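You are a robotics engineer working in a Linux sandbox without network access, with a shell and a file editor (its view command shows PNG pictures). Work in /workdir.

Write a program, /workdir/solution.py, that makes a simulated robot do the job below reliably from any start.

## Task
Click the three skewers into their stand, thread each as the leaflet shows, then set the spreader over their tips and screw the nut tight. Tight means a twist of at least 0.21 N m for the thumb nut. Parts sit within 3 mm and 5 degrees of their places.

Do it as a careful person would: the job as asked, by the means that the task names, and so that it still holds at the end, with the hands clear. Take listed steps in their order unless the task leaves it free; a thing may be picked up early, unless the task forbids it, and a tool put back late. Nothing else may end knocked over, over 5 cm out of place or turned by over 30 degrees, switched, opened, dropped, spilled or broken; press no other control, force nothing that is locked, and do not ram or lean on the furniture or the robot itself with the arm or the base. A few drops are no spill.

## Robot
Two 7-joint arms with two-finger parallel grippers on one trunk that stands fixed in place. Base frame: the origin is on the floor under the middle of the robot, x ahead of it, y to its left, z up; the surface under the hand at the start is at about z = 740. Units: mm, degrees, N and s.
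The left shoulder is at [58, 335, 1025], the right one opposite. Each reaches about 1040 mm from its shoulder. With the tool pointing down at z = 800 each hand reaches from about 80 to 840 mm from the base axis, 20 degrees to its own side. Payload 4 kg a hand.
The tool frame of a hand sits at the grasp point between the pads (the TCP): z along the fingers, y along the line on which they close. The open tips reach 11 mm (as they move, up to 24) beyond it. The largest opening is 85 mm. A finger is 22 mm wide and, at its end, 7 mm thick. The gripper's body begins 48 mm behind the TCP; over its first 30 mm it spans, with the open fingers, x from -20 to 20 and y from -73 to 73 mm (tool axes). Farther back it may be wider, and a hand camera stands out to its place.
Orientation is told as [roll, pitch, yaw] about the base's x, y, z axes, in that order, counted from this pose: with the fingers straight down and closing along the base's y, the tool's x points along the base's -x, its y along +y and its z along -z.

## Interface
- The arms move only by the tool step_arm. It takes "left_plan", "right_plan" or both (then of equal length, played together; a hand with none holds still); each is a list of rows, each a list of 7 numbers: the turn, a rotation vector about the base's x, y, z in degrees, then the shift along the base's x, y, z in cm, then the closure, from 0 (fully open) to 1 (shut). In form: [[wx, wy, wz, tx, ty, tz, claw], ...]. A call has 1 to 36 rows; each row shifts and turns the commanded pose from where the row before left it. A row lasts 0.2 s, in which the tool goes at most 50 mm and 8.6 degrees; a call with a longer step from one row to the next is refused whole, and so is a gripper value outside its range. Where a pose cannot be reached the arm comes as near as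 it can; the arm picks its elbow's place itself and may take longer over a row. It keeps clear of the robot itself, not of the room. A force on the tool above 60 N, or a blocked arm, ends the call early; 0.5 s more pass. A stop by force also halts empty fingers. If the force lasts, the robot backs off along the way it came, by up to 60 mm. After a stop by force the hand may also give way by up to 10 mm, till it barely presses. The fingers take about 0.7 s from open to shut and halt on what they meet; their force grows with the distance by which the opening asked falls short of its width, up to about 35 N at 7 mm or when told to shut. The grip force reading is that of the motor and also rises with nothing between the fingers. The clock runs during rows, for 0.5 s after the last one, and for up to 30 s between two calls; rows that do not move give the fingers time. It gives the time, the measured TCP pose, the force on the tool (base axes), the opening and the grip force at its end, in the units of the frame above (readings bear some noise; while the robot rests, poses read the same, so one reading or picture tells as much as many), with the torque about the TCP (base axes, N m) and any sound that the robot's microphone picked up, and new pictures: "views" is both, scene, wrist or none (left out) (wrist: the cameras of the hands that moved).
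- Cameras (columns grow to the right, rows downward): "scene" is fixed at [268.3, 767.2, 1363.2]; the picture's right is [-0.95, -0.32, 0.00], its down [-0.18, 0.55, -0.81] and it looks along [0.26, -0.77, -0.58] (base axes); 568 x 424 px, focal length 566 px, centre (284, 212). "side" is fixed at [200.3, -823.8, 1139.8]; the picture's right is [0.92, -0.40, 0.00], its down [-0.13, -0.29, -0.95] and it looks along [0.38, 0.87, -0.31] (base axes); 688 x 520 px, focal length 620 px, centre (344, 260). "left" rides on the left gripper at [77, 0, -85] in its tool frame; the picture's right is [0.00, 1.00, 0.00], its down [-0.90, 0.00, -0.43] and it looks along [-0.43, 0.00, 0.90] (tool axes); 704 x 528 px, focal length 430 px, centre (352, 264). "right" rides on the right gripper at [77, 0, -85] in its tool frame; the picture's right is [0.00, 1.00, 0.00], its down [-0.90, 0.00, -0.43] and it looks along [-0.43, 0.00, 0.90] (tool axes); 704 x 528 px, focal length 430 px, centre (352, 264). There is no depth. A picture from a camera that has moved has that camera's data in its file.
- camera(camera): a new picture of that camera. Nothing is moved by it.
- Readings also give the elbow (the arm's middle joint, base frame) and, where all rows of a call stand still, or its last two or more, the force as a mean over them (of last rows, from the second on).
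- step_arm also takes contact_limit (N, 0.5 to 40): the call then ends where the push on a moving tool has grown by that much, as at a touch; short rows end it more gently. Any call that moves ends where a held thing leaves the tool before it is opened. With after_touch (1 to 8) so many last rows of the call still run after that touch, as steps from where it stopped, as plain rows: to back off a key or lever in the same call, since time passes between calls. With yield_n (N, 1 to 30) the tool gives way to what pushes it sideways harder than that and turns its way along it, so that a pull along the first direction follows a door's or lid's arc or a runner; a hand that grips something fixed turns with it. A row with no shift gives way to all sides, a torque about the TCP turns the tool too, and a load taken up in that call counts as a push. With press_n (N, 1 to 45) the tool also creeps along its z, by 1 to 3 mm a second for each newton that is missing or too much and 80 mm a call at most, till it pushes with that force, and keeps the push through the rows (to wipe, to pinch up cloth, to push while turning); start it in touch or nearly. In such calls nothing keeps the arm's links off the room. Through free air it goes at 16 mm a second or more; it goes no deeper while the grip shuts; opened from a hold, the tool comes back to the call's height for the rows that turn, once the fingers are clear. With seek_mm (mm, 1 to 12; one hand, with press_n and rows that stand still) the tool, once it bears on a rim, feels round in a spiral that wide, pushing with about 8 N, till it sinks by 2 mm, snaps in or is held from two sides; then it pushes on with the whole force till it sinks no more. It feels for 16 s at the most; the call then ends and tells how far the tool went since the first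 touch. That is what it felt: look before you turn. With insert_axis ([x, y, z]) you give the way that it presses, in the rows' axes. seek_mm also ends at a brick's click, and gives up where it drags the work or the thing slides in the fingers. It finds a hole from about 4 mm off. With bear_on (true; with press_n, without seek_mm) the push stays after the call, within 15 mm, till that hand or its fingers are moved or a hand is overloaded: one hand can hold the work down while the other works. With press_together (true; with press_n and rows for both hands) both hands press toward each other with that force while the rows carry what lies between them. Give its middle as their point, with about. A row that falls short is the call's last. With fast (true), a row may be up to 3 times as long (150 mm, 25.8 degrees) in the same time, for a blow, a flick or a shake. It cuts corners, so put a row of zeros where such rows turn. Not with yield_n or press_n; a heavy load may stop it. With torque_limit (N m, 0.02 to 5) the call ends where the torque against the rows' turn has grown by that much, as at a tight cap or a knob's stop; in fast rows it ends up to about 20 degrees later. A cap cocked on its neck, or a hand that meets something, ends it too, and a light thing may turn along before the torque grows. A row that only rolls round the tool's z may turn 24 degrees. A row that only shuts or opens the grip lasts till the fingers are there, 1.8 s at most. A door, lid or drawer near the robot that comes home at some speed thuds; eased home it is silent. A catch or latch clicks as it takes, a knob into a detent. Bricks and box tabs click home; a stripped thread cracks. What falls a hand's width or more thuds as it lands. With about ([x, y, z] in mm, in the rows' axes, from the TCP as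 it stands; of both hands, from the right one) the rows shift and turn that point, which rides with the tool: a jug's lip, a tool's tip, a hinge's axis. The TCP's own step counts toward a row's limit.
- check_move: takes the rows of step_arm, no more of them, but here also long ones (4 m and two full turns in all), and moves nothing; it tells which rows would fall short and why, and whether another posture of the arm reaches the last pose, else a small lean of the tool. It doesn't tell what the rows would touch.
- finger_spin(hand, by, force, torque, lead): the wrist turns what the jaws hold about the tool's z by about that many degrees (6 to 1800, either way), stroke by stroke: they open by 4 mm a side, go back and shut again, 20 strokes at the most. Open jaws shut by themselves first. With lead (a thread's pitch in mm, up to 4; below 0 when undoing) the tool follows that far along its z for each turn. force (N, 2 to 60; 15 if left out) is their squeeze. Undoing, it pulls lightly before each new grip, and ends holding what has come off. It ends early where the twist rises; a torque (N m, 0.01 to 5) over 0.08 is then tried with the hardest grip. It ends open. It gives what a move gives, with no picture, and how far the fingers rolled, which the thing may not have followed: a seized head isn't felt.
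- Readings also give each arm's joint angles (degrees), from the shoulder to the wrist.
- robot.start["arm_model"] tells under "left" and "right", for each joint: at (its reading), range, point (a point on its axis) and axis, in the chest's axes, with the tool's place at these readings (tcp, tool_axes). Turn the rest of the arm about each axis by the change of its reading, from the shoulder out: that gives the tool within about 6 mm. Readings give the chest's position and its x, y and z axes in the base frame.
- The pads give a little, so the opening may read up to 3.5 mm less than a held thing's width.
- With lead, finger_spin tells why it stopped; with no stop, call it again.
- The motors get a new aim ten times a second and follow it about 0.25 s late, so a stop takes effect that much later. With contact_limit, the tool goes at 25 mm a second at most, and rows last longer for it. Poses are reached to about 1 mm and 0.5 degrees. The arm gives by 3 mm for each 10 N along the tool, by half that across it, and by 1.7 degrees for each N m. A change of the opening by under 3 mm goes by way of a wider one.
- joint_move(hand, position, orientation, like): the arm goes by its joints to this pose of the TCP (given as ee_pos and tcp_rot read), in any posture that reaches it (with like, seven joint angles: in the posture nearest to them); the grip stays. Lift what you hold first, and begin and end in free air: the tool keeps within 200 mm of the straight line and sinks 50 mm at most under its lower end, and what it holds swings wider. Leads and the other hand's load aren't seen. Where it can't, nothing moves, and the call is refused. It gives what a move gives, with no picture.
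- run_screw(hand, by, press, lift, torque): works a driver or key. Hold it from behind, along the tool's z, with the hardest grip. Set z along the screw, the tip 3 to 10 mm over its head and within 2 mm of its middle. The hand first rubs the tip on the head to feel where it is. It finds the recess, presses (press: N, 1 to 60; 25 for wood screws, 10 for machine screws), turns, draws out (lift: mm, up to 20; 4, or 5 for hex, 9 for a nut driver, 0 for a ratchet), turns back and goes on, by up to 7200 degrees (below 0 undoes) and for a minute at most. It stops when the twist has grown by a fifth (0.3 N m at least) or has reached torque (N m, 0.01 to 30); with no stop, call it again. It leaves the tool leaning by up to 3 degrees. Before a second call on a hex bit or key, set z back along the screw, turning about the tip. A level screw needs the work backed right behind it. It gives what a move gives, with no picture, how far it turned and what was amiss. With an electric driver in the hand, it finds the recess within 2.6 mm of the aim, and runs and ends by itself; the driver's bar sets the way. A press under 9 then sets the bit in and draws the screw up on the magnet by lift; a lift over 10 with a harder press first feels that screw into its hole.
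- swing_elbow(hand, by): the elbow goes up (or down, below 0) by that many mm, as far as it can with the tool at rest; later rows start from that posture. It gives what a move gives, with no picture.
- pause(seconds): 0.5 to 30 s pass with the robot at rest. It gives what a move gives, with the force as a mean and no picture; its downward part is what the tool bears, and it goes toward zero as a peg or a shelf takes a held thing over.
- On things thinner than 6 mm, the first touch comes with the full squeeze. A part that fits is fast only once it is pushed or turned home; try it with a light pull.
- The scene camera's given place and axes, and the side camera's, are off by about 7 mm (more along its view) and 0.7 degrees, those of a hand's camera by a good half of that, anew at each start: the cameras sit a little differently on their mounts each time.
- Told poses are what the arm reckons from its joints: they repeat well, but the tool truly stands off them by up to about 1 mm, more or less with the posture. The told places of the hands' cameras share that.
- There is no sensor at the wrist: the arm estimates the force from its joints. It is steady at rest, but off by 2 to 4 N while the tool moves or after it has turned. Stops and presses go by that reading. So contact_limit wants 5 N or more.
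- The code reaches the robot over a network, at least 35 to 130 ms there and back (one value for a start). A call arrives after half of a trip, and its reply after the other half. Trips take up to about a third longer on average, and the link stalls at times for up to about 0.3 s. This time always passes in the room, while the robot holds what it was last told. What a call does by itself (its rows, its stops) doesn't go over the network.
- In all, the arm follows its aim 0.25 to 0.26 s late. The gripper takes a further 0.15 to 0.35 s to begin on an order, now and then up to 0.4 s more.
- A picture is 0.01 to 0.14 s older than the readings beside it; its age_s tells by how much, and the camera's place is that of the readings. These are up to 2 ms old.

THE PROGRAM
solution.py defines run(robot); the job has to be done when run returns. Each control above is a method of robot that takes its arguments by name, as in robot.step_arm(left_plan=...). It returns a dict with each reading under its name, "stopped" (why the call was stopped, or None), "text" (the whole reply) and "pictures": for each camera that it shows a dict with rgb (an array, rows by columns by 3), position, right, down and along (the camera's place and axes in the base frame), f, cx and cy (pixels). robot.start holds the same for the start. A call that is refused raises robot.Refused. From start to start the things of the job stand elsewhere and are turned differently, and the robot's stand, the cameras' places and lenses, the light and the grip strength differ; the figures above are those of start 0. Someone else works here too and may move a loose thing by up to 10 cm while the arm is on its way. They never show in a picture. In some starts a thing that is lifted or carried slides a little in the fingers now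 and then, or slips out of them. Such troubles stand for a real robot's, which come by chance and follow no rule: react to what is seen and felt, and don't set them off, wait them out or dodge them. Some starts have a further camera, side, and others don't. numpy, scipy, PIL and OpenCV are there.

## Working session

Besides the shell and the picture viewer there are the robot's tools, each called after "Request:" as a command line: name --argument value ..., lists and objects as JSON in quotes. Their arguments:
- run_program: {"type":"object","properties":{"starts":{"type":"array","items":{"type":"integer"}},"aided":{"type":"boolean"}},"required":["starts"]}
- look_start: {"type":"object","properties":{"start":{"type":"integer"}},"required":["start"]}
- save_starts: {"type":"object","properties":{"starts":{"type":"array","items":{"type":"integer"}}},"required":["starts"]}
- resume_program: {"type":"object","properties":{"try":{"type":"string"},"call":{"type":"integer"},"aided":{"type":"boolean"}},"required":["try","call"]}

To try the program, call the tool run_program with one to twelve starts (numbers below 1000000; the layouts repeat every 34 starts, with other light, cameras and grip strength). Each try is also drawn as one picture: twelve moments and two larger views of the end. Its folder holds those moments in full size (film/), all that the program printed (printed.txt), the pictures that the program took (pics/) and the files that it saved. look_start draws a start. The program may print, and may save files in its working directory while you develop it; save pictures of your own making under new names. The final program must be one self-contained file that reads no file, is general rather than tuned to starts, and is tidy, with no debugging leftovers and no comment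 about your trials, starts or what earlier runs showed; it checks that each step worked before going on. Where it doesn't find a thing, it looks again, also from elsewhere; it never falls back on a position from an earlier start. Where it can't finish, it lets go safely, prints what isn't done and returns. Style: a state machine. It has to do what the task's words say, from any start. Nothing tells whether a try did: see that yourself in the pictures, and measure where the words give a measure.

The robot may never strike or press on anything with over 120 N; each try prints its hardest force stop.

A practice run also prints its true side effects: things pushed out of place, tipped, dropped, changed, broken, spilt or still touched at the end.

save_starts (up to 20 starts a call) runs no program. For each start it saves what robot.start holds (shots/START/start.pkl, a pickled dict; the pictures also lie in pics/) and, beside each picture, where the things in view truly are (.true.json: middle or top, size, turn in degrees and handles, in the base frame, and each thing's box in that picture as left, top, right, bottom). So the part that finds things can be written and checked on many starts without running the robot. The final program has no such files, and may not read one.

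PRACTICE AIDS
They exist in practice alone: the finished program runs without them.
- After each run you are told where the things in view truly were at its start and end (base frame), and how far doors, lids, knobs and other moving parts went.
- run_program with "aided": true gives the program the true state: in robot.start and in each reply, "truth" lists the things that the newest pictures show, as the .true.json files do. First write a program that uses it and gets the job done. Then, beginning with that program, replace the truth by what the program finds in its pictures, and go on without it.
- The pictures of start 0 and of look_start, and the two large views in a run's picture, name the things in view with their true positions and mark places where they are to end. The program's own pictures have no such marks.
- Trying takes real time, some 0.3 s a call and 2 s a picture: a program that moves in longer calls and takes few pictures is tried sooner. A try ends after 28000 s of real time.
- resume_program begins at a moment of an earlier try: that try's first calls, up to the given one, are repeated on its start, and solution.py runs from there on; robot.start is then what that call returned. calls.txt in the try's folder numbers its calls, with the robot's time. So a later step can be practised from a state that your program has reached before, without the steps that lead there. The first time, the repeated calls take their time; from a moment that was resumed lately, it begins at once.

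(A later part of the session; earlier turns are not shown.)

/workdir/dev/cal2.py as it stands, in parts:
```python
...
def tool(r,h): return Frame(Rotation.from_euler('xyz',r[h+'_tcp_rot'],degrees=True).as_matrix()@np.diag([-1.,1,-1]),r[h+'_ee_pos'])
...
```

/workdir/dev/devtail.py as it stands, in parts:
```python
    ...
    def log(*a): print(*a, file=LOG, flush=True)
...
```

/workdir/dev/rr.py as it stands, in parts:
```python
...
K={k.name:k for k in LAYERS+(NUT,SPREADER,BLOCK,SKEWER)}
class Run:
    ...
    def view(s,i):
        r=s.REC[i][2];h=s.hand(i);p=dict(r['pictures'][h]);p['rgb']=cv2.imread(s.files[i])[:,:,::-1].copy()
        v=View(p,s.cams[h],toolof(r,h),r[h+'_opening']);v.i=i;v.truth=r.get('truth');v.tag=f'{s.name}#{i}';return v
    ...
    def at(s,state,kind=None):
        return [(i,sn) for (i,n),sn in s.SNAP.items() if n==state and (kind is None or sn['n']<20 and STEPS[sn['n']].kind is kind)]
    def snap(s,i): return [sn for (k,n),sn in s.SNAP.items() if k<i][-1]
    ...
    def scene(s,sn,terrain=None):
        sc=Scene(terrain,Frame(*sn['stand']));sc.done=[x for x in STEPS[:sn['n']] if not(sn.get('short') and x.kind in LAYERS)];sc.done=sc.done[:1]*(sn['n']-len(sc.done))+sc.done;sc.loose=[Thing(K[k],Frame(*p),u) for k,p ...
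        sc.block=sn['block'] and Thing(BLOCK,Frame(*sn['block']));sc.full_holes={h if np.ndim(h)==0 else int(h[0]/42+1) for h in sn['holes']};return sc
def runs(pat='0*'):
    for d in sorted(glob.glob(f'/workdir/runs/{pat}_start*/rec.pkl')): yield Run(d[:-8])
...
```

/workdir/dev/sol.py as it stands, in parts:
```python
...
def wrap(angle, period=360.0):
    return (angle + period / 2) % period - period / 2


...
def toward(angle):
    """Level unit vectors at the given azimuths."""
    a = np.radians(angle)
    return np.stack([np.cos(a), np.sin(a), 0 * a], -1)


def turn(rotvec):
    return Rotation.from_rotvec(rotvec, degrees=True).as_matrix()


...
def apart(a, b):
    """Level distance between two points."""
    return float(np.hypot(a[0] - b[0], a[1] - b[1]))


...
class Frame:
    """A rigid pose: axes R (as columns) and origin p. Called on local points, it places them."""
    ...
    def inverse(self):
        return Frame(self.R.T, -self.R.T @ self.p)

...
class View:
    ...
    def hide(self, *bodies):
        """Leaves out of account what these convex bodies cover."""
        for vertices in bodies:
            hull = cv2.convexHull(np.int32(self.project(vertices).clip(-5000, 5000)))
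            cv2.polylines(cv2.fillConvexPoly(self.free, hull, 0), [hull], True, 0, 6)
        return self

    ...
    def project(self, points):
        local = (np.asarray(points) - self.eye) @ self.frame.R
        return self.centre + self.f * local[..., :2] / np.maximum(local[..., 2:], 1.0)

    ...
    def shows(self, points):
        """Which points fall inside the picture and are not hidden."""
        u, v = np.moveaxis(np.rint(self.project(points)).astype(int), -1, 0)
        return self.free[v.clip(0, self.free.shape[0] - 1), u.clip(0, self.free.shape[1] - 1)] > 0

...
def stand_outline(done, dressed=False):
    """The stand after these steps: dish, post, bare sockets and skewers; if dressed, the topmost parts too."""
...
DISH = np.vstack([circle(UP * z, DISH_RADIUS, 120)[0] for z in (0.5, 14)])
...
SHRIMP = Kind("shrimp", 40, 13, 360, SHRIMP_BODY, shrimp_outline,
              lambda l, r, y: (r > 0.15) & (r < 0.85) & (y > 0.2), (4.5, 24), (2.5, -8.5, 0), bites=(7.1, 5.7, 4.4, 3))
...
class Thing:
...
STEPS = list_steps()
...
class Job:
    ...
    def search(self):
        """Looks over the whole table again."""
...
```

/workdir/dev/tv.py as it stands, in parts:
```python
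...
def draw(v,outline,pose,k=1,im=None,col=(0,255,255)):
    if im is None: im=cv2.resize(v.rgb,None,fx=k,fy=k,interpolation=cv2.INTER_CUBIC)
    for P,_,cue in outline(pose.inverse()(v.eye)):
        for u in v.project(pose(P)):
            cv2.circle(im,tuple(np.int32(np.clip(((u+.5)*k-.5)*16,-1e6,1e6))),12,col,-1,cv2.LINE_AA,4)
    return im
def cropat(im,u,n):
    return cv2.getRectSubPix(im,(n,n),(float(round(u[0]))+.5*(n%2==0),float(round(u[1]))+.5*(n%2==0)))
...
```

```bash
cd /workdir; cat > dev/str.sh <<'E'
for d in /workdir/runs/$1_start*; do echo "--- ${d##*start}"; awk '/^== /{st=$2; n=$3 $4} /INJECTED ASKEW/{printf "%s inj %s\n", n, $3} /straightening/{on=1; printf "%s %s %s by %s yaw %s", n, $2, $4, $6, substr($0, index($0,"yaw")+4)} on&&/^   #/&&/contact_limit/{for(i=1;i<=NF;i++) if($i=="op") printf " op%s",$(i+1); if(/stopped/) printf " STOP"} on&&/SETBACK/{printf " SETBACK"} on&&/find_seated/{s=$0; sub(/.*TRUE/,"",s); sub(/\| fits.*/,"",s); gsub(/\[[^]]*\]/,"",s); print " =>" s; on=0}' $d/log.txt; done
E
sh dev/str.sh 021 | grep -v "onion" | cut -c1-220
```

```text
--- 414
[8pepper] right 2.5 by 0.0 yaw -107.8 lean 30.0 to 72 open 58 op58.0 op32.0 => sausage roundy80.0t0 green pepper sy150.0t0 ->  yaw 150.0 lean 0.1 
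[11shrimp] right 8.7 by 0.0 yaw -114.2 lean 30.0 to 66 open 66 op66.0 op40.0 => green pepper sy150.0t0 curled shrimpy151.0t0 ->  yaw 152.0 lean 0.1 
--- 415
[8pepper] right 1.0 by 0.0 yaw -106.9 lean 30.0 to 73 open 58 op58.0 op32.0 => sausage roundy-129.0t0 green pepper sy-31.0t180 ->  yaw 148.5 lean 0.5 
[9shrimp] left 11.7 by 0.0 yaw 68.3 lean 30.0 to -112 open 58 op58.4 op38.0 => green pepper sy175.0t0 curled shrimpy-91.0t0 ->  yaw -89.9 lean 0.1 
--- 416
[9shrimp] left 11.5 by 0.0 yaw 63.7 lean 30.0 to -116 open 66 op66.0 SETBACK => green pepper sy-95.0t0 curled shrimpy-87.0t0 ->  yaw -168.7 lean 0.3 
[9shrimp] left 11.7 by 0.0 yaw -123.7 lean 40.0 to -124 open 66 op66.0 op38.0 => green pepper sy-95.0t0 curled shrimpy-57.0t0 ->  yaw -55.0 lean 1.0 
[9shrimp] right 12.5 by 0.0 yaw -55.0 lean 40.0 to 125 open 66 op66.0 op35.6 => green pepper sy-95.0t0 curled shrimpy-85.0t0 ->  yaw -79.8 lean 0.1 
[9shrimp] right 10.8 by 0.0 yaw -64.8 lean 30.0 to 115 open 66 op66.0 op31.4 => green pepper sy-98.0t0 curled shrimpy-97.0t0 ->  yaw -92.9 lean 0.1 
[10shrimp] left 7.7 by 0.0 yaw 127.9 lean 30.0 to -52 open 66 op66.0 op39.9 => green pepper sy119.0t0 curled shrimpy28.0t0 ->  yaw 33.3 lean 0.1 
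[10shrimp] left 7.3 by 0.0 yaw 123.3 lean 30.0 to -57 open 66 op66.0 op39.6 => green pepper sy119.0t0 curled shrimpy25.0t0 ->  yaw 29.8 lean 0.1 
--- 417
[9shrimp] inj -7
[9shrimp] right 11.4 by 0.0 yaw 115.5 lean 40.0 to 115 open 58 op58.0 op19.2 STOP => green pepper sy-1.0t0 curled shrimpy-99.0t0 ->  yaw -96.9 lean 0.3 
[9shrimp] right 11.2 by 0.0 yaw 113.1 lean 30.0 to 113 open 58 op58.5 SETBACK => green pepper sy0.0t0 curled shrimpy-99.0t0 ->  yaw -95.5 lean 0.6 
[9shrimp] right 11.6 by 0.0 yaw -65.5 lean 30.0 to 114 open 66 op65.5 op20.0 => green pepper sy8.0t0 curled shrimpy-92.0t0 ->  yaw -89.8 lean 0.1 
--- 418
[6pepper] inj -7
[6pepper] left 5.5 by 0.0 yaw 67.3 lean 30.0 to -113 open 61 op61.1 op34.1 => sausage roundy91.0t0 green pepper sy-95.0t0 ->  yaw -4.3 lean 0.4 
[6pepper] left 4.8 by 0.0 yaw 70.7 lean 40.0 to -109 open 47 op46.8 op34.1 => sausage roundy91.0t0 green pepper sy-92.0t0 ->  yaw -1.4 lean 0.1 
[8pepper] inj -7
[8pepper] right 3.3 by 0.0 yaw -129.2 lean 30.0 to 51 open 58 op58.8 op32.0 => sausage roundy-2.0t0 green pepper sy149.0t0 ->  yaw 149.1 lean 0.4 
--- 419
--- 420
[6pepper] inj -8
[6pepper] left 5.6 by 0.0 yaw 66.0 lean 30.0 to -114 open 61 op60.8 op33.9 => sausage roundy-115.0t0 green pepper sy-93.0t0 ->  yaw -1.3 lean 0.2 
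[10shrimp] left 8.3 by 0.0 yaw 123.6 lean 30.0 to -56 open 66 op66.6 op40.0 => green pepper sy-153.0t0 curled shrimpy29.0t0 ->  yaw 31.3 lean 0.1 
--- 421
--- 422
[7pepper] inj 10
[7pepper] left 2.7 by 0.0 yaw 128.9 lean 30.0 to -51 open 58 op58.3 op31.9 => sausage roundy-99.0t0 green pepper sy30.0t0 ->  yaw 30.4 lean 0.2 
--- 423
[6pepper] right 7.2 by 0.0 yaw -80.1 lean 40.0 to 100 open 42 op42.5 op33.9 => sausage roundy99.0t0 green pepper sy-88.0t0 ->  yaw -87.9 lean 0.1 
[9shrimp] right 13.7 by 0.0 yaw -78.4 lean 30.0 to 102 open 52 op51.9 SETBACK => green pepper sy-93.0t0 curled shrimpy-95.0t0 ->  yaw -92.4 lean 0.5 
[11shrimp] inj 8
[11shrimp] right 7.1 by 0.0 yaw -111.7 lean 30.0 to 68 open 66 op65.9 op39.8 => green pepper sy-31.0t0 curled shrimpy149.0t0 ->  yaw 149.7 lean 0.1 
--- 424
[9shrimp] inj 8
[9shrimp] left 11.5 by 0.0 yaw -113.5 lean 30.0 to -114 open 58 op58.1 op38.4 => green pepper sy89.0t0 curled shrimpy-90.0t0 ->  yaw -79.3 lean 1.2 
[9shrimp] left 10.9 by 0.0 yaw -124.3 lean 30.0 to -124 open 66 op66.0 op38.1 => green pepper sy89.0t0 curled shrimpy-100.0t0 ->  yaw -102.7 lean 0.9 
[9shrimp] left 11.2 by 0.0 yaw -117.7 lean 40.0 to -118 open 58 op58.1 SETBACK => green pepper sy89.0t0 curled shrimpy-113.0t0 ->  yaw -112.4 lean 0.5 
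[9shrimp] left 12.1 by 0.0 yaw -127.4 lean 30.0 to -127 open 66 op66.0 op36.0 => green pepper sy89.0t0 curled shrimpy-96.0t0 ->  yaw -117.2 lean 0.7 
[9shrimp] left 12.1 by 0.0 yaw -132.2 lean 30.0 to -132 open 66 op66.0 op38.1 => green pepper sy89.0t0 curled shrimpy-67.0t0 ->  yaw -98.1 lean 0.9 
[9shrimp] left 11.1 by 0.0 yaw -128.1 lean 30.0 to -128 open 66 op66.3 op37.1 => green pepper sy89.0t0 curled shrimpy-61.0t0 ->  yaw -98.5 lean 0.7 
[9shrimp] left 10.9 by 0.0 yaw -128.5 lean 30.0 to -128 open 66 op66.3 op36.0 => green pepper sy87.0t0 curled shrimpy-61.0t0 ->  yaw -37.2 lean 0.3 
[9shrimp] left 11.2 by 0.0 yaw -112.2 lean 30.0 to -112 open 52 op52.4 op36.0 => green pepper sy89.0t0 curled shrimpy-86.0t0 ->  yaw -63.8 lean 0.3 
--- 425
```

```bash
cd /workdir; grep -H "left the tool" runs/*/log.txt | sed -E 's/runs\/([0-9]+_start[0-9]+)\/log.txt: +(#[0-9]+).* (\[[^]]*\]) F .* op ([0-9.-]+) .*/\1 \2 \3 \4/' | awk '$NF>2.4' ; grep -H "left the tool" runs/*/log.txt | wc -l; grep -H "pop" runs/*/log.txt | cut -c1-160; grep -n -B12 -A8 "left the tool" runs/020_start411/log.txt | cut -c1-220 | tail -42
```

```text
runs/007_start102/log.txt:132.9 r [610.1, -134.6, 782.2] F [1.6, 0.3, 1.4] op 0.0 {'stopped in row 1 (right hand)': 'the held thing left the tool; the commanded pose is now the measured one'}
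runs/007_start136/log.txt:116.2 l [423.4, 52.5, 804.0] F [0.0, 0.1, -1.4] op 0.0 {'stopped in row 3 (left hand)': 'the held thing left the tool; the commanded pose is now the measured one'}
runs/007_start136/log.txt:132.4 r [614.5, -137.1, 825.8] F [5.1, 4.0, 6.8] op 0.0 {'stopped in row 3 (right hand)': 'the held thing left the tool; the commanded pose is now the measured one'}
runs/007_start34/log.txt:129.4 r [613.8, -138.7, 811.9] F [1.8, -0.2, 6.8] op 0.0 {'stopped in row 3 (right hand)': 'the held thing left the tool; the commanded pose is now the measured one'}
runs/007_start68/log.txt:133.7 r [608.3, -133.7, 781.4] F [3.4, 3.4, 5.1] op 0.0 {'stopped in row 1 (right hand)': 'the held thing left the tool; the commanded pose is now the measured one'}
runs/011_start225/log.txt:!! SETBACK the left arm was stopped: stopped in row 2 (left hand): the held thing left the tool; the commanded pose is now the measured one
runs/012_start252/log.txt:!! SETBACK the right arm was stopped: stopped in row 1 (right hand): the held thing left the tool; the commanded pose is now the measured one
runs/015_start317/log.txt:!! SETBACK the right arm was stopped: stopped in row 2 (right hand): the held thing left the tool; the commanded pose is now the measured one
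runs/015_start322/log.txt:!! SETBACK the right arm was stopped: stopped in row 1 (right hand): the held thing left the tool; the commanded pose is now the measured one
runs/016_start362/log.txt:!! SETBACK the left arm was stopped: stopped in row 2 (left hand): the held thing left the tool; the commanded pose is now the measured one
018_start375 #227 [676.0, 144.6, 768.3] 12.8
018_start386 #231 [628.8, -44.7, 776.0] 15.6
020_start405 #218 [514.6, -81.0, 782.9] 14.5
runs/020_start411/log.txt:!! SETBACK the left arm was stopped: stopped in row 1 (left hand): the held thing left the tool; the commanded pose is now the measured one
021_start416 #286 [629.8, 49.1, 831.4] 20.5
021_start419 #206 [554.1, 47.1, 895.4] 3.6
62
runs/006_start34/log.txt:63.9 l [554.7, 95.8, 851.6] F [1.3, 0.8, -1.3] op 4.9 {'heard': 'pop'}
runs/006_start34/log.txt:83.1 l [555.7, 5.4, 853.2] F [-1.2, -0.6, 1.1] op 4.9 {'heard': 'pop'}
runs/006_start68/log.txt:86.6 l [554.6, 5.4, 852.3] F [0.4, 1.1, -1.7] op 4.8 {'heard': 'pop'}
runs/014_start284/log.txt:   #288 685.0 l n1 [535.0, 12.2, 785.2] F [1.2, 0.2, -0.9] op 63.6 j [ 40  58 -25  93  81  68  35] {'heard': 'pop'}
runs/014_start286/log.txt:   #283 673.0 l n8 [580.8, 35.7, 929.0] F [-2.3, -0.7, -0.6] op 0.0 j [-12  73 -55  51  -6  83 102] {'heard': 'pop'}
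runs/021_start417/log.txt:   #227 536.0 r n1 [632.2, -52.7, 826.1] F [0.0, -0.8, 6.6] op 32.0 j [  7  64  -3  52 -36  78 -62] {'heard': 'pop'}
runs/021_start419/log.txt:   #207 462.3 l n2 [554.6, 48.0, 935.3] F [1.0, 0.3, -1.9] op 2.0 j [ 14  36 -21  79  10  57  21] {'heard': 'pop'}
runs/021_start423/log.txt:   #247 633.3 r n1 [690.0, -3.5, 831.3] F [-0.1, -0.7, 0.2] op 30.4 j [  5  68 -30  42  -1  68  85] {'heard': 'pop'}
runs/021_start424/log.txt:   #230 518.4 l n1 [639.6, 103.3, 829.4] F [2.6, -1.0, 8.3] op 21.1 j [  4  66   1  48 -38  85 -55] {'heard': 'pop'}
634-== close_in [18 spreader] cpu 106
635-   #331 762.5 l n5 [752.4, 264.9, 824.3] F [-0.4, 0.4, 0.1] op 60.5 j [ 6 51  1 71  1 37 -6] 
636-   #332 763.7 l n3 views=wrist [752.0, 265.4, 824.3] F [-0.1, 0.4, 0.5] op 60.5 j [ 6 51  1 71  1 37 -6] 
637-  measure: from spreader [756.  264.  753.5] yaw 0.6 lean 0.4 s0.97 TRUE  -> [756.  264.2 753.5] yaw 0.6 lean 0.0 | fits ([756.  264.1 753.6] yaw 0.6 lean 0.5 s0.97) ([756.  264.2 753.5] yaw 0.6 lean 0.0 s0.97)
638-== take [18 spreader] cpu 107
639-  grasp left cost 0.04 [753.  264.1 776.8] yaw -179.4 lean 20.0 to 1 open 50 thing [756.  264.2 753.5] yaw 0.6 lean 0.0 hold z 23.3  
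640-   #333 765.8 l n2 [753.1, 263.8, 805.6] F [0.2, 0.3, 1.5] op 50.3 j [ 7 52  2 72  1 35 -8] 
641-   #334 767.7 l n6 contact_limit=8 [753.2, 263.8, 776.2] F [0.3, -0.3, -1.4] op 50.3 j [ 7 55  2 73  1 31 -8] 
642-   #335 769.1 l n1 [753.3, 263.7, 776.6] F [0.4, -0.4, -1.2] op 24.2 j [ 7 55  2 73  1 31 -8] 
643-   #336 770.2 l n3 [752.9, 263.6, 812.8] F [-1.0, 0.0, -1.9] op 0.0 j [ 7 52  2 72  1 35 -8] 
644-!! SETBACK the spreader left the fingers
645-== recover [18 spreader] cpu 107
646:   #337 771.0 l n7 [752.6, 263.6, 812.5] F [0.2, -0.7, -1.1] op 0.0 j [ 7 52  2 72  1 35 -8] {'stopped': 'stopped in row 1 (left hand): the held thing left the tool; '}
647:!! SETBACK the left arm was stopped: stopped in row 1 (left hand): the held thing left the tool; the commanded pose is now the measured one
648-== recover [18 spreader] cpu 107
649-   #338 773.0 l n7 [753.3, 263.6, 936.9] F [0.1, -0.4, -1.5] op 0.0 j [ 7 44  2 64  1 52 -7] 
650-== search [18 spreader] cpu 107
651-   #339 776.2 l n9 [480.6, 430.1, 1011.2] F [1.4, -0.3, -1.6] op 0.0 j [-12  18   1  90   0  71  14] 
652-   #340 778.4 l n8 [306.8, 190.5, 1070.7] F [-0.1, 0.6, -0.4] op 85.0 j [  3 -20 -29 120   4  56 -35] 
653-   #341 779.5 l n3 views=wrist [307.3, 189.9, 1071.1] F [-0.2, 0.3, -0.7] op 85.0 j [  3 -20 -29 119   4  57 -34] 
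654-   #342 781.9 l n5 [475.6, 189.9, 1071.6] F [0.4, 0.8, -2.3] op 85.0 j [  0   3 -28 104  16  51 -35] 
655-   #343 783.1 l n3 views=wrist [475.7, 190.0, 1071.5] F [0.3, 0.7, -2.1] op 85.0 j [  0   3 -28 104  16  51 -35] 
```

```bash
cd /workdir/dev; cat > t102.py <<'E'
from rr import *
ims=[]
for s,i in((419,204),):
    r=Run(s);v=r.view(i)
    for P in (Frame(turn([0,0,27.7]),[556.6,43.9,918.3]),Frame(turn(toward(34)*6.1)@turn([0,0,29.9]),[555.3,45.3,914.2])):
        ims.append(cropat(draw(v,SHRIMP.outline,P,2),v.project(P.p)*2,440))
    for j in range(203,212):
        print(j,[(t['name'][:8],t['centre'],t['yaw'],t['tilt']) for t in r.REC[j][2].get('truth',[]) if apart(t['centre'],(555,45))<70 and 'shr' in t['name']])
for s in (416,420,423,425):
    r=Run(s);L=open(r.dir+'/log.txt').read().split('\n');k=[n for n,l in enumerate(L) if 'not in sight' in l][0]
    i=int([l for l in L[:k] if 'views=wrist' in l][-1].split()[0][1:]);v=r.view(i);sn=r.snap(i);sc=r.scene(sn)
    held=Thing(K[sn['load']],v.tool@Frame(*sn['hold']).inverse());v.hide(*held.convex_parts)
    print(s,v.shows(sc.stand(DISH)).mean())
    ims.append(cv2.copyMakeBorder(cv2.resize(draw(v,stand_outline(sc.done,True),sc.stand),(440,330),interpolation=cv2.INTER_AREA),0,110,0,0,0))
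cv2.imwrite('../view/a.png',np.vstack([np.hstack(ims[:3]),np.hstack(ims[3:])[:330]])[:,:,::-1])
E
python t102.py
```

```text
203 [('curled s', [554.0, 47.0, 917.0], 30.0, 0)]
204 [('curled s', [555.0, 47.0, 917.0], 30.0, 0)]
205 [('curled s', [554.0, 49.0, 918.0], 32.0, 1)]
206 [('curled s', [554.0, 48.0, 806.0], 11.0, 0)]
207 [('curled s', [555.0, 48.0, 806.0], 11.0, 0)]
208 []
209 []
210 []
211 []
416 0.0
420 0.3333333333333333
423 0.3125
425 0.3
```

View /workdir/view/a.png

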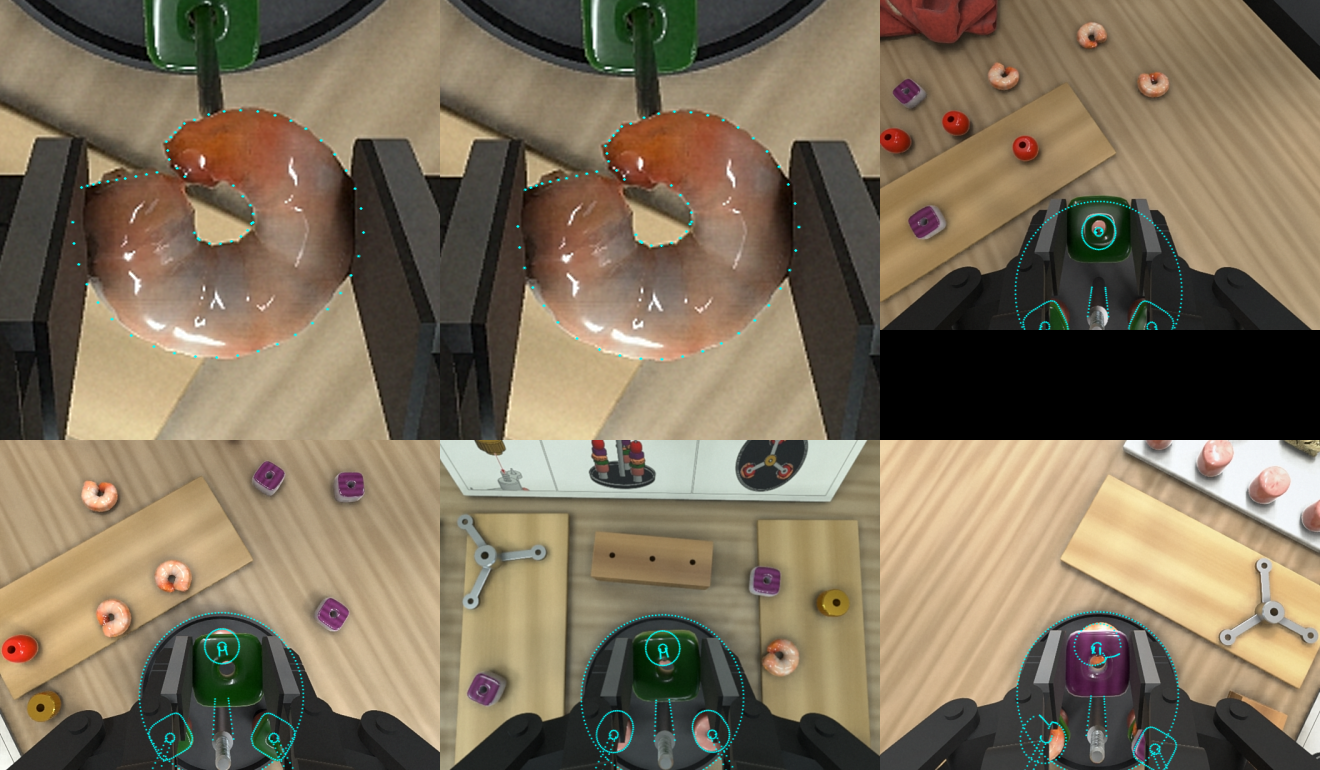

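```bash
cd /workdir; for s in 021_start417 021_start423 021_start424 014_start284 014_start286; do echo "--- $s"; grep -n -B5 -A3 "'pop'" runs/$s/log.txt | grep -v "track_stand\|find_seated" | sed -E 's/j \[[^]]*\]//' | cut -c1-200; grep -n "heard" runs/$s/log.txt | sed -E 's/.*(#[0-9]+).*heard/\1/' | tr '\n' ' '; echo; done
```

```text
--- 021_start417
404-   #223 524.7 r n14 [630.2, -52.8, 934.3] F [0.8, 2.4, 0.1] op 60.1  
405-   #224 525.9 r n3 views=wrist [630.2, -52.7, 934.2] F [0.9, 2.6, 0.2] op 60.1  
407-   #225 529.0 r n1 [632.5, -52.9, 933.5] F [-0.2, 2.3, -0.8] op 58.0  
408-   #226 534.1 r n23 contact_limit=8 [632.2, -52.9, 823.4] F [0.0, 0.0, 2.8] op 58.0  
409:   #227 536.0 r n1 [632.2, -52.7, 826.1] F [0.0, -0.8, 6.6] op 32.0  {'heard': 'pop'}
410-   #228 536.7 r n3 contact_limit=8 [636.0, -52.9, 832.9] F [3.2, 1.4, 1.5] op 19.2  {'stopped': 'stopped in row 1 (right hand): the force on the tool changed'}
411-   #229 537.9 r n1 [634.8, -53.2, 830.3] F [2.5, 1.1, 1.0] op 29.1  
412-== check [9 shrimp] cpu 81
#37': 'snap'} #59': 'snap'} #81': 'snap'} #158': 'thud'} #227': 'pop'} #363': 'thud'} #433': 'snap'} 
--- 021_start423
435-   #244 624.4 r n1 [686.4, -2.9, 934.8] F [-0.8, -1.4, 0.5] op 51.9  
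436-   #245 629.6 r n23 contact_limit=8 [686.4, -3.4, 824.4] F [0.6, 0.4, 2.4] op 51.9  
437-   #246 631.7 r n1 [690.4, -3.4, 831.6] F [3.6, 1.2, 7.2] op 20.7  
438-!! SETBACK the fingers did not get hold of the shrimp
439-== recover [9 shrimp] cpu 113
440:   #247 633.3 r n1 [690.0, -3.5, 831.3] F [-0.1, -0.7, 0.2] op 30.4  {'heard': 'pop'}
441-   #248 635.2 r n6 [686.0, -2.8, 927.5] F [0.0, 0.3, -1.4] op 30.4  
442-   #249 636.8 r n5 [686.3, -3.2, 927.7] F [0.0, 0.1, -0.1] op 30.4  
443-   #250 637.6 r n1 [689.9, -3.4, 935.2] F [0.3, 0.2, -0.4] op 30.4  
#38': 'snap'} #60': 'snap'} #82': 'snap'} #247': 'pop'} 
--- 021_start424
418-   #226 507.5 l n4 [635.9, 105.0, 934.1] F [1.0, -0.1, -0.6] op 60.5  
419-   #227 508.7 l n3 views=wrist [635.9, 104.9, 933.7] F [1.5, 0.1, -0.5] op 60.5  
421-   #228 511.4 l n1 [637.1, 105.8, 933.6] F [0.7, -1.5, -1.7] op 58.1  
422-   #229 516.5 l n23 contact_limit=8 [636.9, 105.4, 823.3] F [0.2, 1.2, 2.0] op 58.1  
423:   #230 518.4 l n1 [639.6, 103.3, 829.4] F [2.6, -1.0, 8.3] op 21.1  {'heard': 'pop'}
424-!! SETBACK the fingers did not get hold of the shrimp
425-== recover [9 shrimp] cpu 78
426-   #231 520.4 l n1 [640.0, 102.9, 829.8] F [0.6, 1.5, 2.7] op 30.9  
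#36': 'snap'} #58': 'snap'} #81': 'snap'} #230': 'pop'} #325': 'snap'} 
--- 014_start284
509-== take [11 shrimp] cpu 124
510-  grasp left cost 18.99 [533.9  18.5 775.6] yaw 30.0 lean 45.0 to 30 open 63 thing [539.9  25.1 754.5] yaw -154.3 lean 0.0 hold z 21.1 MAKESHIFT w37 
511-   #285 679.0 l n2 [533.4, 18.6, 804.4] F [2.5, -5.4, 7.3] op 62.8  
512-   #286 680.8 l n6 contact_limit=8 [533.7, 18.2, 775.4] F [1.5, 0.1, -0.5] op 62.8  
513-   #287 682.6 l n1 [535.0, 13.0, 781.8] F [2.0, -5.3, 5.4] op 11.5  
514:   #288 685.0 l n1 [535.0, 12.2, 785.2] F [1.2, 0.2, -0.9] op 63.6  {'heard': 'pop'}
515-!! SETBACK the fingers did not get hold of the shrimp
516-== recover [11 shrimp] cpu 124
517-   #289 687.2 l n8 [533.3, 19.0, 923.3] F [1.4, -0.7, -1.9] op 63.6  
#34': 'snap'} #54': 'snap'} #74': 'snap'} #235': 'thud'} #288': 'pop'} 
--- 014_start286
528-   #279 663.0 l n3 [598.2, 49.3, 843.7] F [1.9, -1.7, -1.1] op 0.0  
529-   #280 666.2 l n13 contact_limit=8 [597.5, 48.9, 780.7] F [0.4, 1.6, -0.3] op 0.0  
530-== shove [14 onion] cpu 99
531-   #281 670.0 l n16 contact_limit=8 [578.4, 33.9, 782.2] F [-2.1, 0.5, -0.2] op 0.0  {'stopped': 'stopped in row 16 (left hand): the force on the tool changed'}
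532-   #282 670.8 l n1 [581.2, 35.2, 781.6] F [-2.5, 0.0, 0.9] op 0.0  
533:   #283 673.0 l n8 [580.8, 35.7, 929.0] F [-2.3, -0.7, -0.6] op 0.0  {'heard': 'pop'}
534-== choose [14 onion] cpu 99
535-== approach [14 onion] cpu 101
536-  grasp left cost 23.66 [536.3   2.  792.8] yaw -180.0 lean 40.0 to 0 open 0 thing [552.4   5.1 762.7] yaw 54.0 lean 0.0 hold z None  [-22.6  -8.2   0. ]
#34': 'snap'} #54': 'snap'} #74': 'snap'} #283': 'pop'} #335': 'snap'} 
```

```bash
cd /workdir; for p in "021_start417 433" "021_start424 325" "014_start286 335"; do set -- $p; grep -n -B6 -A1 "#$2 " runs/$1/log.txt | grep -v "track_stand\|find_seated\|measure" | sed -E 's/j \[[^]]*\]//' | cut -c1-200; echo; done; grep -B7 -A3 "#59 " runs/021_start417/log.txt | grep -v "track_stand\|find_seated\|measure" | sed -E 's/j \[[^]]*\]//' | cut -c1-200; sed -n 1,140p src/p1.py
```

```text
791-   #431 999.9 l n3 views=wrist [573.3, -42.5, 940.7] F [0.8, -0.6, -0.4] op 23.9  
794-   #432 1002.5 l n2 [572.4, -42.8, 941.6] F [0.8, 0.2, -1.0] op 23.9  
795-== set_spreader [18 spreader] cpu 169
796-  placing cost 0.00 [572.1 -42.4 898.8] yaw 118.9 lean 20.0 to -61
797:   #433 1005.5 l n10 contact_limit=8 [571.9, -42.9, 898.9] F [0.0, -1.4, 1.4] op 23.9  {'stopped': 'stopped in row 10 (left hand): the force on the tool changed', 'heard': 'snap'}
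798-   #434 1006.8 l n1 [571.8, -42.9, 898.9] F [-0.4, -1.3, 0.7] op 34.1  

587-   #323 731.1 l n3 views=wrist [633.5, 100.7, 933.9] F [1.5, 1.2, -3.4] op 29.9  
590-   #324 733.6 l n2 [631.7, 101.3, 934.6] F [2.1, -2.9, -3.8] op 29.9  
591-== thread [12 onion] cpu 115
592-  placing cost 0.13 [631.9 101.8 836.6] yaw -177.7 lean 0.0
593:   #325 738.2 l n20 contact_limit=8 [631.6, 101.8, 836.4] F [-1.2, 3.7, 1.9] op 29.9  {'heard': 'snap'}
594-   #326 739.7 l n1 [631.7, 101.8, 836.9] F [-2.0, 3.0, 1.7] op 40.1  

621-== take [14 onion] cpu 141
622-  grasp left cost 32.34 [593.7  38.4 779.1] yaw 60.0 lean 60.0 to -120 open 0 thing [553.5  15.  760.2] yaw 175.2 lean 86.6 to -50 hold z None  [-33.8 -12.3   0. ]
623-   #332 817.4 r n16 [480.4, -429.1, 1009.4] F [1.7, 0.9, 0.0] op 60.5  
624-   #333 823.2 l n26 [593.0, 38.6, 816.2] F [0.4, 0.5, 2.2] op 0.0  
625-   #334 825.4 l n8 contact_limit=8 [592.7, 38.7, 778.1] F [0.9, -2.1, 0.1] op 0.0  
626-== shove [14 onion] cpu 141
627:   #335 828.8 l n16 contact_limit=8 [574.2, 32.0, 779.6] F [1.1, 1.4, -0.2] op 0.0  {'stopped': 'stopped in row 14 (left hand): the force on the tool changed', 'heard': 'snap'}
628-   #336 829.6 l n1 [576.7, 33.3, 778.4] F [0.8, 0.7, -1.0] op 0.0  

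   #53 139.9 r n21 contact_limit=8 [547.1, -2.8, 926.9] F [-1.2, -3.1, 3.6] op 4.7  
   #54 143.5 l n14 [535.9, 145.2, 993.1] F [0.3, 2.0, 0.8] op 84.8  
   #55 144.6 l n3 views=wrist [535.7, 145.3, 993.3] F [-0.2, 1.4, 1.0] op 84.8  
   #56 145.6 l n2 [562.8, 146.3, 994.0] F [-0.1, 3.0, 1.6] op 84.8  
   #57 146.7 l n3 views=wrist [562.5, 146.1, 994.1] F [0.8, 3.1, 2.2] op 84.8  
   #58 148.8 r n1 [546.4, -2.9, 906.4] F [-2.1, -1.5, 2.3] op 4.7  
   #59 152.7 r n17 contact_limit=8 [546.1, -2.6, 837.2] F [1.5, 1.7, 0.8] op 4.7  {'stopped': 'stopped in row 17 (right hand): the force on the tool change', 'heard': 'snap'}
   #60 153.9 r n1 [546.1, -2.6, 837.2] F [1.5, 1.5, 0.0] op 14.8  
== check [1 skewer] cpu 25
   #61 155.0 r n3 [545.5, -3.1, 935.6] F [0.9, 0.9, -0.9] op 14.8  
"""Assembles the skewer stand: three skewers, five layers of food, the spreader and the thumb nut.

Everything is found with the two hand cameras by fitting the parts' outlines to the pictures.
Units are mm, degrees and N, in the robot's base frame.
"""
import collections
import contextlib
import copy
import functools
import itertools
from dataclasses import dataclass, field

import cv2
import numpy as np
from scipy import ndimage
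from scipy.spatial.transform import Rotation

TABLE = 740.0
UP = np.array([0.0, 0.0, 1.0])
SIDES = {"left": 1, "right": -1}


# ---------------------------------------------------------------- geometry

def unit(v):
    return v / (np.linalg.norm(v, axis=-1, keepdims=True) + 1e-12)


def wrap(angle, period=360.0):
    return (angle + period / 2) % period - period / 2


def azimuth(v):
    return np.degrees(np.arctan2(v[1], v[0]))


def toward(angle):
    """Level unit vectors at the given azimuths."""
    a = np.radians(angle)
    return np.stack([np.cos(a), np.sin(a), 0 * a], -1)


def turn(rotvec):
    return Rotation.from_rotvec(rotvec, degrees=True).as_matrix()


def rotvec_of(matrix):
    return Rotation.from_matrix(matrix).as_rotvec(degrees=True)


def angle_between(a, b):
    return np.degrees(np.arctan2(np.linalg.norm(np.cross(a, b)), np.dot(a, b)))


def swing(a, b):
    """The shortest rotation that takes direction a to direction b."""
    return turn(unit(np.cross(a, b + 1e-7)) * angle_between(a, b))


def apart(a, b):
    """Level distance between two points."""
    return float(np.hypot(a[0] - b[0], a[1] - b[1]))


def at_height(point, z):
    return np.array([point[0], point[1], z], float)


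def attitude(heading, tilt):
    """Tool axes with the fingers down, leaning by tilt toward heading, the camera on that side."""
    return turn(UP * heading) @ turn([0, -tilt, 0]) @ np.diag([1.0, -1.0, -1.0])


class Frame:
    """A rigid pose: axes R (as columns) and origin p. Called on local points, it places them."""

    def __init__(self, R, p):
        self.R, self.p = np.array(R, float), np.array(p, float)

    def __call__(self, points):
        return np.asarray(points) @ self.R.T + self.p

    def __matmul__(self, other):
        return Frame(self.R @ other.R, self(other.p))

    def __add__(self, shift):
        return Frame(self.R, self.p + shift)

    def inverse(self):
        return Frame(self.R.T, -self.R.T @ self.p)

    @property
    def axis(self):
        return self.R[:, 2]

    @property
    def yaw(self):
        return wrap(azimuth(self.R[:, 1]) - 90)

    @property
    def lean(self):
        """Angle between the z axis and the plumb line, whichever end is up."""
        return 90 - abs(90 - angle_between(self.axis, UP))


def upright(point, yaw=0.0):
    return Frame(turn(UP * yaw), point)


def levelled(pose):
    """The pose's axes with z set plumb, whichever end is up."""
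    return swing(pose.axis, UP * np.copysign(1, pose.axis[2])) @ pose.R


def turn_between(a, b):
    return float(np.linalg.norm(rotvec_of(a.R @ b.R.T)))


def axes_about(z, y):
    """Axes with z along the one direction and y as near as can be to the other."""
    x = unit(np.cross(y, z))
    return np.column_stack([x, np.cross(z, x), z])
```

```bash
cd /workdir/dev; cat > t103.py <<'E'
# true yaw error right after a natural release, by kind and socket
from rr import *
E=collections.defaultdict(list)
for pat in sys.argv[1].split(','):
  for r in runs(pat):
    L=open(r.dir+'/log.txt').read().split('\n')
    inj={int(L[n+1].split()[0][1:])-1 for n,l in enumerate(L) if 'INJECTED ASKEW' in l}
    for c,sn in r.at('thread'):
        st=STEPS[sn['n']];k=st.kind
        if c in inj or not k.period: continue
        seat=Frame(*sn['stand'])@st.seat;o=[]
        for j in (c+1,c+4):
            tr=r.REC[j][2].get('truth',[])
            T=[t for t in tr if k.name in t['name'] and apart(t['centre'],seat.p)<9];S=[t for t in tr if 'stand' in t['name']]
            if T and S and T[0]['tilt']<30: o.append(int(wrap(T[0]['yaw']-S[0]['yaw']-120*st.socket,k.period)))
        if len(o)==2: E[k.name,st.socket].append(o)
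for k,A in sorted(E.items()): A=np.array(A);print(k,len(A),'held',sorted(A[:,0].tolist()),'\n      after',sorted(A[:,1].tolist()))
E
python t103.py 020,021; cd ..; for f in runs/*/log.txt; do echo "$(grep -c "snap" $f) $(grep -c "pop" $f)"; done | sort | uniq -c; grep -h -o "'heard': '[^']*'" runs/*/log.txt | sort | uniq -c
```

```text
('onion', 0) 20 held [-30, -2, -2, -2, -1, -1, -1, -1, -1, -1, -1, 0, 0, 0, 0, 0, 1, 1, 1, 2] 
      after [-30, -2, -2, -1, -1, -1, -1, -1, -1, -1, -1, 0, 0, 1, 1, 1, 1, 1, 1, 2]
('onion', 1) 19 held [-30, -3, -3, -3, -3, -3, -3, -2, -2, -2, -1, -1, 0, 0, 0, 0, 0, 0, 1] 
      after [-30, -3, -3, -3, -3, -3, -3, -2, -2, -1, -1, 0, 0, 0, 1, 1, 1, 1, 2]
('onion', 2) 14 held [-29, -5, -2, -1, -1, -1, 0, 0, 0, 1, 1, 1, 1, 1] 
      after [-29, -6, -2, -2, -1, -1, -1, 0, 0, 1, 1, 2, 2, 2]
('pepper', 0) 20 held [-31, -2, -2, -2, -1, -1, -1, -1, -1, -1, 0, 0, 0, 0, 0, 0, 0, 0, 0, 1] 
      after [-31, -4, -3, -2, -2, -2, -2, -1, -1, -1, -1, -1, -1, -1, 0, 0, 0, 0, 0, 1]
('pepper', 1) 20 held [-31, -2, -2, -2, -1, -1, -1, -1, -1, -1, 0, 0, 0, 0, 0, 0, 0, 0, 1, 1] 
      after [-31, -2, -2, -2, -1, -1, 0, 0, 0, 0, 0, 0, 0, 0, 1, 1, 1, 2, 3, 3]
('pepper', 2) 19 held [-30, -2, -2, -2, -1, -1, -1, -1, -1, -1, -1, -1, 0, 0, 0, 0, 0, 1, 1] 
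      after [-30, -3, -2, -1, -1, -1, -1, -1, 0, 0, 0, 0, 0, 1, 1, 1, 1, 2, 10]
('shrimp', 0) 17 held [-2, 0, 0, 0, 0, 0, 0, 0, 0, 0, 0, 0, 0, 0, 1, 1, 2] 
      after [-6, -4, -1, -1, -1, -1, -1, -1, -1, 0, 0, 0, 0, 0, 0, 1, 3]
('shrimp', 1) 20 held [-2, -1, -1, -1, 0, 0, 1, 1, 1, 1, 1, 1, 1, 2, 2, 2, 4, 5, 5, 45] 
      after [-4, -3, -2, -2, -1, -1, 0, 0, 0, 0, 0, 0, 0, 1, 2, 2, 4, 4, 6, 44]
('shrimp', 2) 19 held [-123, -3, -2, -1, -1, 0, 0, 0, 0, 1, 1, 1, 2, 2, 2, 2, 2, 3, 3] 
      after [-121, -23, -7, -3, -1, -1, -1, -1, -1, -1, 0, 0, 0, 1, 1, 1, 1, 1, 4]
     12 0 0
      9 1 0
      8 2 0
     93 3 0
      3 3 1
      4 4 1
      1 4 2
      9 'heard': 'pop'
    331 'heard': 'snap'
    126 'heard': 'thud'
      4 'heard': 'thud, thud'
      1 'heard': 'thud, thud, thud'
```

```bash
cd /workdir/dev; cat > t104.py <<'E'
# shrimp grips from the table: heading/tilt and outcome
import glob,re,sys,collections
import numpy as np
W=lambda a,p=360:(a+p/2)%p-p/2
R=collections.defaultdict(list)
for f in sorted(glob.glob('/workdir/runs/0[12]*_start*/log.txt')):
    if int(f.split('/')[-2][:3])<int(sys.argv[1]): continue
    L=open(f).read().split('\n')
    for n,l in enumerate(L):
        if l.startswith('== take') and 'shrimp' in l and 'MAKESHIFT' not in L[n+1] and 'None' not in L[n+1]:
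            m=re.search(r'\] yaw (\S+) lean (\S+)(?: to (\S+))? open \S+ thing \[([^]]*)\] yaw (\S+) lean (\S+).* hold z (\S+)',L[n+1])
            ty,le,to,p,sy,sl,hz=m.groups();h=round(W(float(ty)+180-float(sy))/15)*15;t=round(float(le)/10)*10*(1 if to is None or abs(W(float(to)-float(ty)))>90 else -1)
            j=n+2
            while not L[j].startswith('== '): j+=1
            ops=[re.search(r' op (\S+)',x).group(1) for x in L[n:j] if ' n1 ' in x]
            k=j
            while not re.match('== (check|recover|set_down)',L[k]): k+=1
            res='ok' if 'check' in L[k] else L[k-1][11:50]
            R[h,t].append(res[:2] if res=='ok' else 'X')
            if res!='ok': print(f.split('/')[-2],h,t,'lean',sl,p,'hz',hz,ops,res)
for k,v in sorted(R.items()): print(k,collections.Counter(v))
E
python t104.py 16
```

```text
016_start341 -90 0 lean 0.0  650.3 -236.9  746.5 hz 15.6 ['40.2'] the shrimp left the fingers
016_start348 -90 10 lean 0.0  383.4 -109.2  746.5 hz 16.5 ['39.9'] the shrimp left the fingers
016_start351 -90 10 lean 0.0  530.9 -134.   752.5 hz 16.5 ['40.0'] the shrimp left the fingers
016_start357 -90 0 lean 0.0 437.7 -77.2 746.5 hz 15.6 ['40.0'] the shrimp left the fingers
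016_start358 90 10 lean 0.0 406.5 -61.9 746.5 hz 16.5 ['40.0'] the shrimp left the fingers
016_start362 -90 0 lean 0.0  545.2 -148.6  752.5 hz 15.6 ['39.6'] the shrimp left the fingers
016_start364 -90 0 lean 0.0  457.  -343.8  746.5 hz 15.6 ['39.5'] the shrimp left the fingers
018_start375 90 10 lean 0.0 551.1 -96.4 752.5 hz 16.5 ['40.0'] the shrimp left the fingers
018_start375 60 -10 lean 0.0 660.   -1.8 754.5 hz 16.5 ['38.4'] the shrimp left the fingers
018_start375 135 -20 lean 34.4 651.8 140.  755.3 hz 16.5 ['12.8', '65.6'] the fingers did not get hold of the shr
018_start375 105 -30 lean 35.0 669.  137.6 752.4 hz 17.9 ['12.8', '66.8'] the fingers did not get hold of the shr
018_start379 90 10 lean 0.0 509.9 -41.8 746.5 hz 16.5 ['40.1'] the shrimp left the fingers
018_start379 -90 50 lean 40.7 557.3  83.9 754.5 hz 17.9 ['38.1'] the shrimp left the fingers
018_start379 -75 40 lean 16.8 662.8  -7.  757.5 hz 18.2 ['17.3'] .7 r n3 [661.6, -12.5, 810.4] F [0.9, 0
018_start379 90 20 lean 8.0  434.4 -289.8  745.8 hz 17.9 ['37.7'] the shrimp left the fingers
018_start386 90 10 lean 0.0  587.1 -262.   746.5 hz 16.5 ['40.0'] the shrimp left the fingers
018_start386 120 -20 lean 0.0 608.2  57.  754.5 hz 18.2 ['39.6'] the shrimp left the fingers
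018_start386 15 60 lean 0.0 627.2 -32.3 754.5 hz 16.4 ['15.6', '58.7'] the fingers did not get hold of the shr
018_start386 45 40 lean 7.2 640.8 -31.7 758.  hz 15.7 ['16.1', '66.0'] the fingers did not get hold of the shr
020_start403 90 10 lean 0.0  713.8 -227.8  746.5 hz 16.5 ['40.0'] the shrimp left the fingers
020_start405 -90 20 lean 16.9 514.7 -85.  749.1 hz 20.6 ['14.5', '66.5'] the fingers did not get hold of the shr
020_start405 -30 10 lean 0.0 506.3 -84.5 746.5 hz 20.6 ['0.0', '66.5'] the fingers did not get hold of the shr
021_start418 90 10 lean 0.0  454.6 -197.2  746.5 hz 17.9 ['0.0', '66.8'] the fingers did not get hold of the shr
021_start419 -90 10 lean 0.0  531.9 -133.2  752.5 hz 16.5 ['40.0'] the shrimp did not go onto its skewer
021_start419 0 30 lean 0.0 520.6   3.3 754.5 hz 18.0 ['35.2'] the shrimp left the fingers
021_start419 -30 40 lean 33.2 547.8 109.6 763.5 hz 16.5 ['10.0', '66.5'] the fingers did not get hold of the shr
021_start419 -135 -10 lean 0.0 557.6 102.6 746.5 hz 16.5 [] the fingers met something above the shr
021_start419 45 40 lean 34.5 514.6  17.1 757.9 hz 19.2 ['0.0', '57.6'] the fingers did not get hold of the shr
021_start419 -135 0 lean 0.0 559.6 102.  746.5 hz 15.6 [] the fingers met something above the shr
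021_start419 -60 -10 lean 7.8 589.9 104.8 747.8 hz 18.3 ['16.8', '66.0'] the fingers did not get hold of the shr
021_start419 -135 0 lean 0.0 581.9 104.  746.5 hz 15.6 [] the fingers met something above the shr
021_start419 -135 10 lean 0.0 581.4 103.5 746.5 hz 20.6 ['0.0', '66.5'] the fingers did not get hold of the shr
(-150, 10) Counter({'ok': 1})
(-135, -10) Counter({'X': 1})
(-135, 0) Counter({'X': 2})
(-135, 10) Counter({'ok': 1, 'X': 1})
(-90, 0) Counter({'ok': 31, 'X': 4})
(-90, 10) Counter({'ok': 14, 'X': 3})
(-90, 20) Counter({'X': 1})
(-90, 50) Counter({'X': 1})
(-75, 0) Counter({'ok': 1})
(-75, 40) Counter({'X': 1})
(-75, 50) Counter({'ok': 1})
(-60, -10) Counter({'X': 1})
(-60, 10) Counter({'ok': 1})
(-30, 10) Counter({'X': 1})
(-30, 40) Counter({'X': 1})
(0, 30) Counter({'X': 1})
(15, 60) Counter({'X': 1})
(45, 10) Counter({'ok': 1})
(45, 40) Counter({'X': 2})
(60, -10) Counter({'X': 1})
(60, 10) Counter({'ok': 1})
(90, 0) Counter({'ok': 14})
(90, 10) Counter({'ok': 30, 'X': 6})
(90, 20) Counter({'X': 1})
(105, -30) Counter({'X': 1})
(120, -20) Counter({'X': 1})
(120, 10) Counter({'ok': 1})
(135, -20) Counter({'X': 1})
(135, 0) Counter({'ok': 1})
(135, 10) Counter({'ok': 1})
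```

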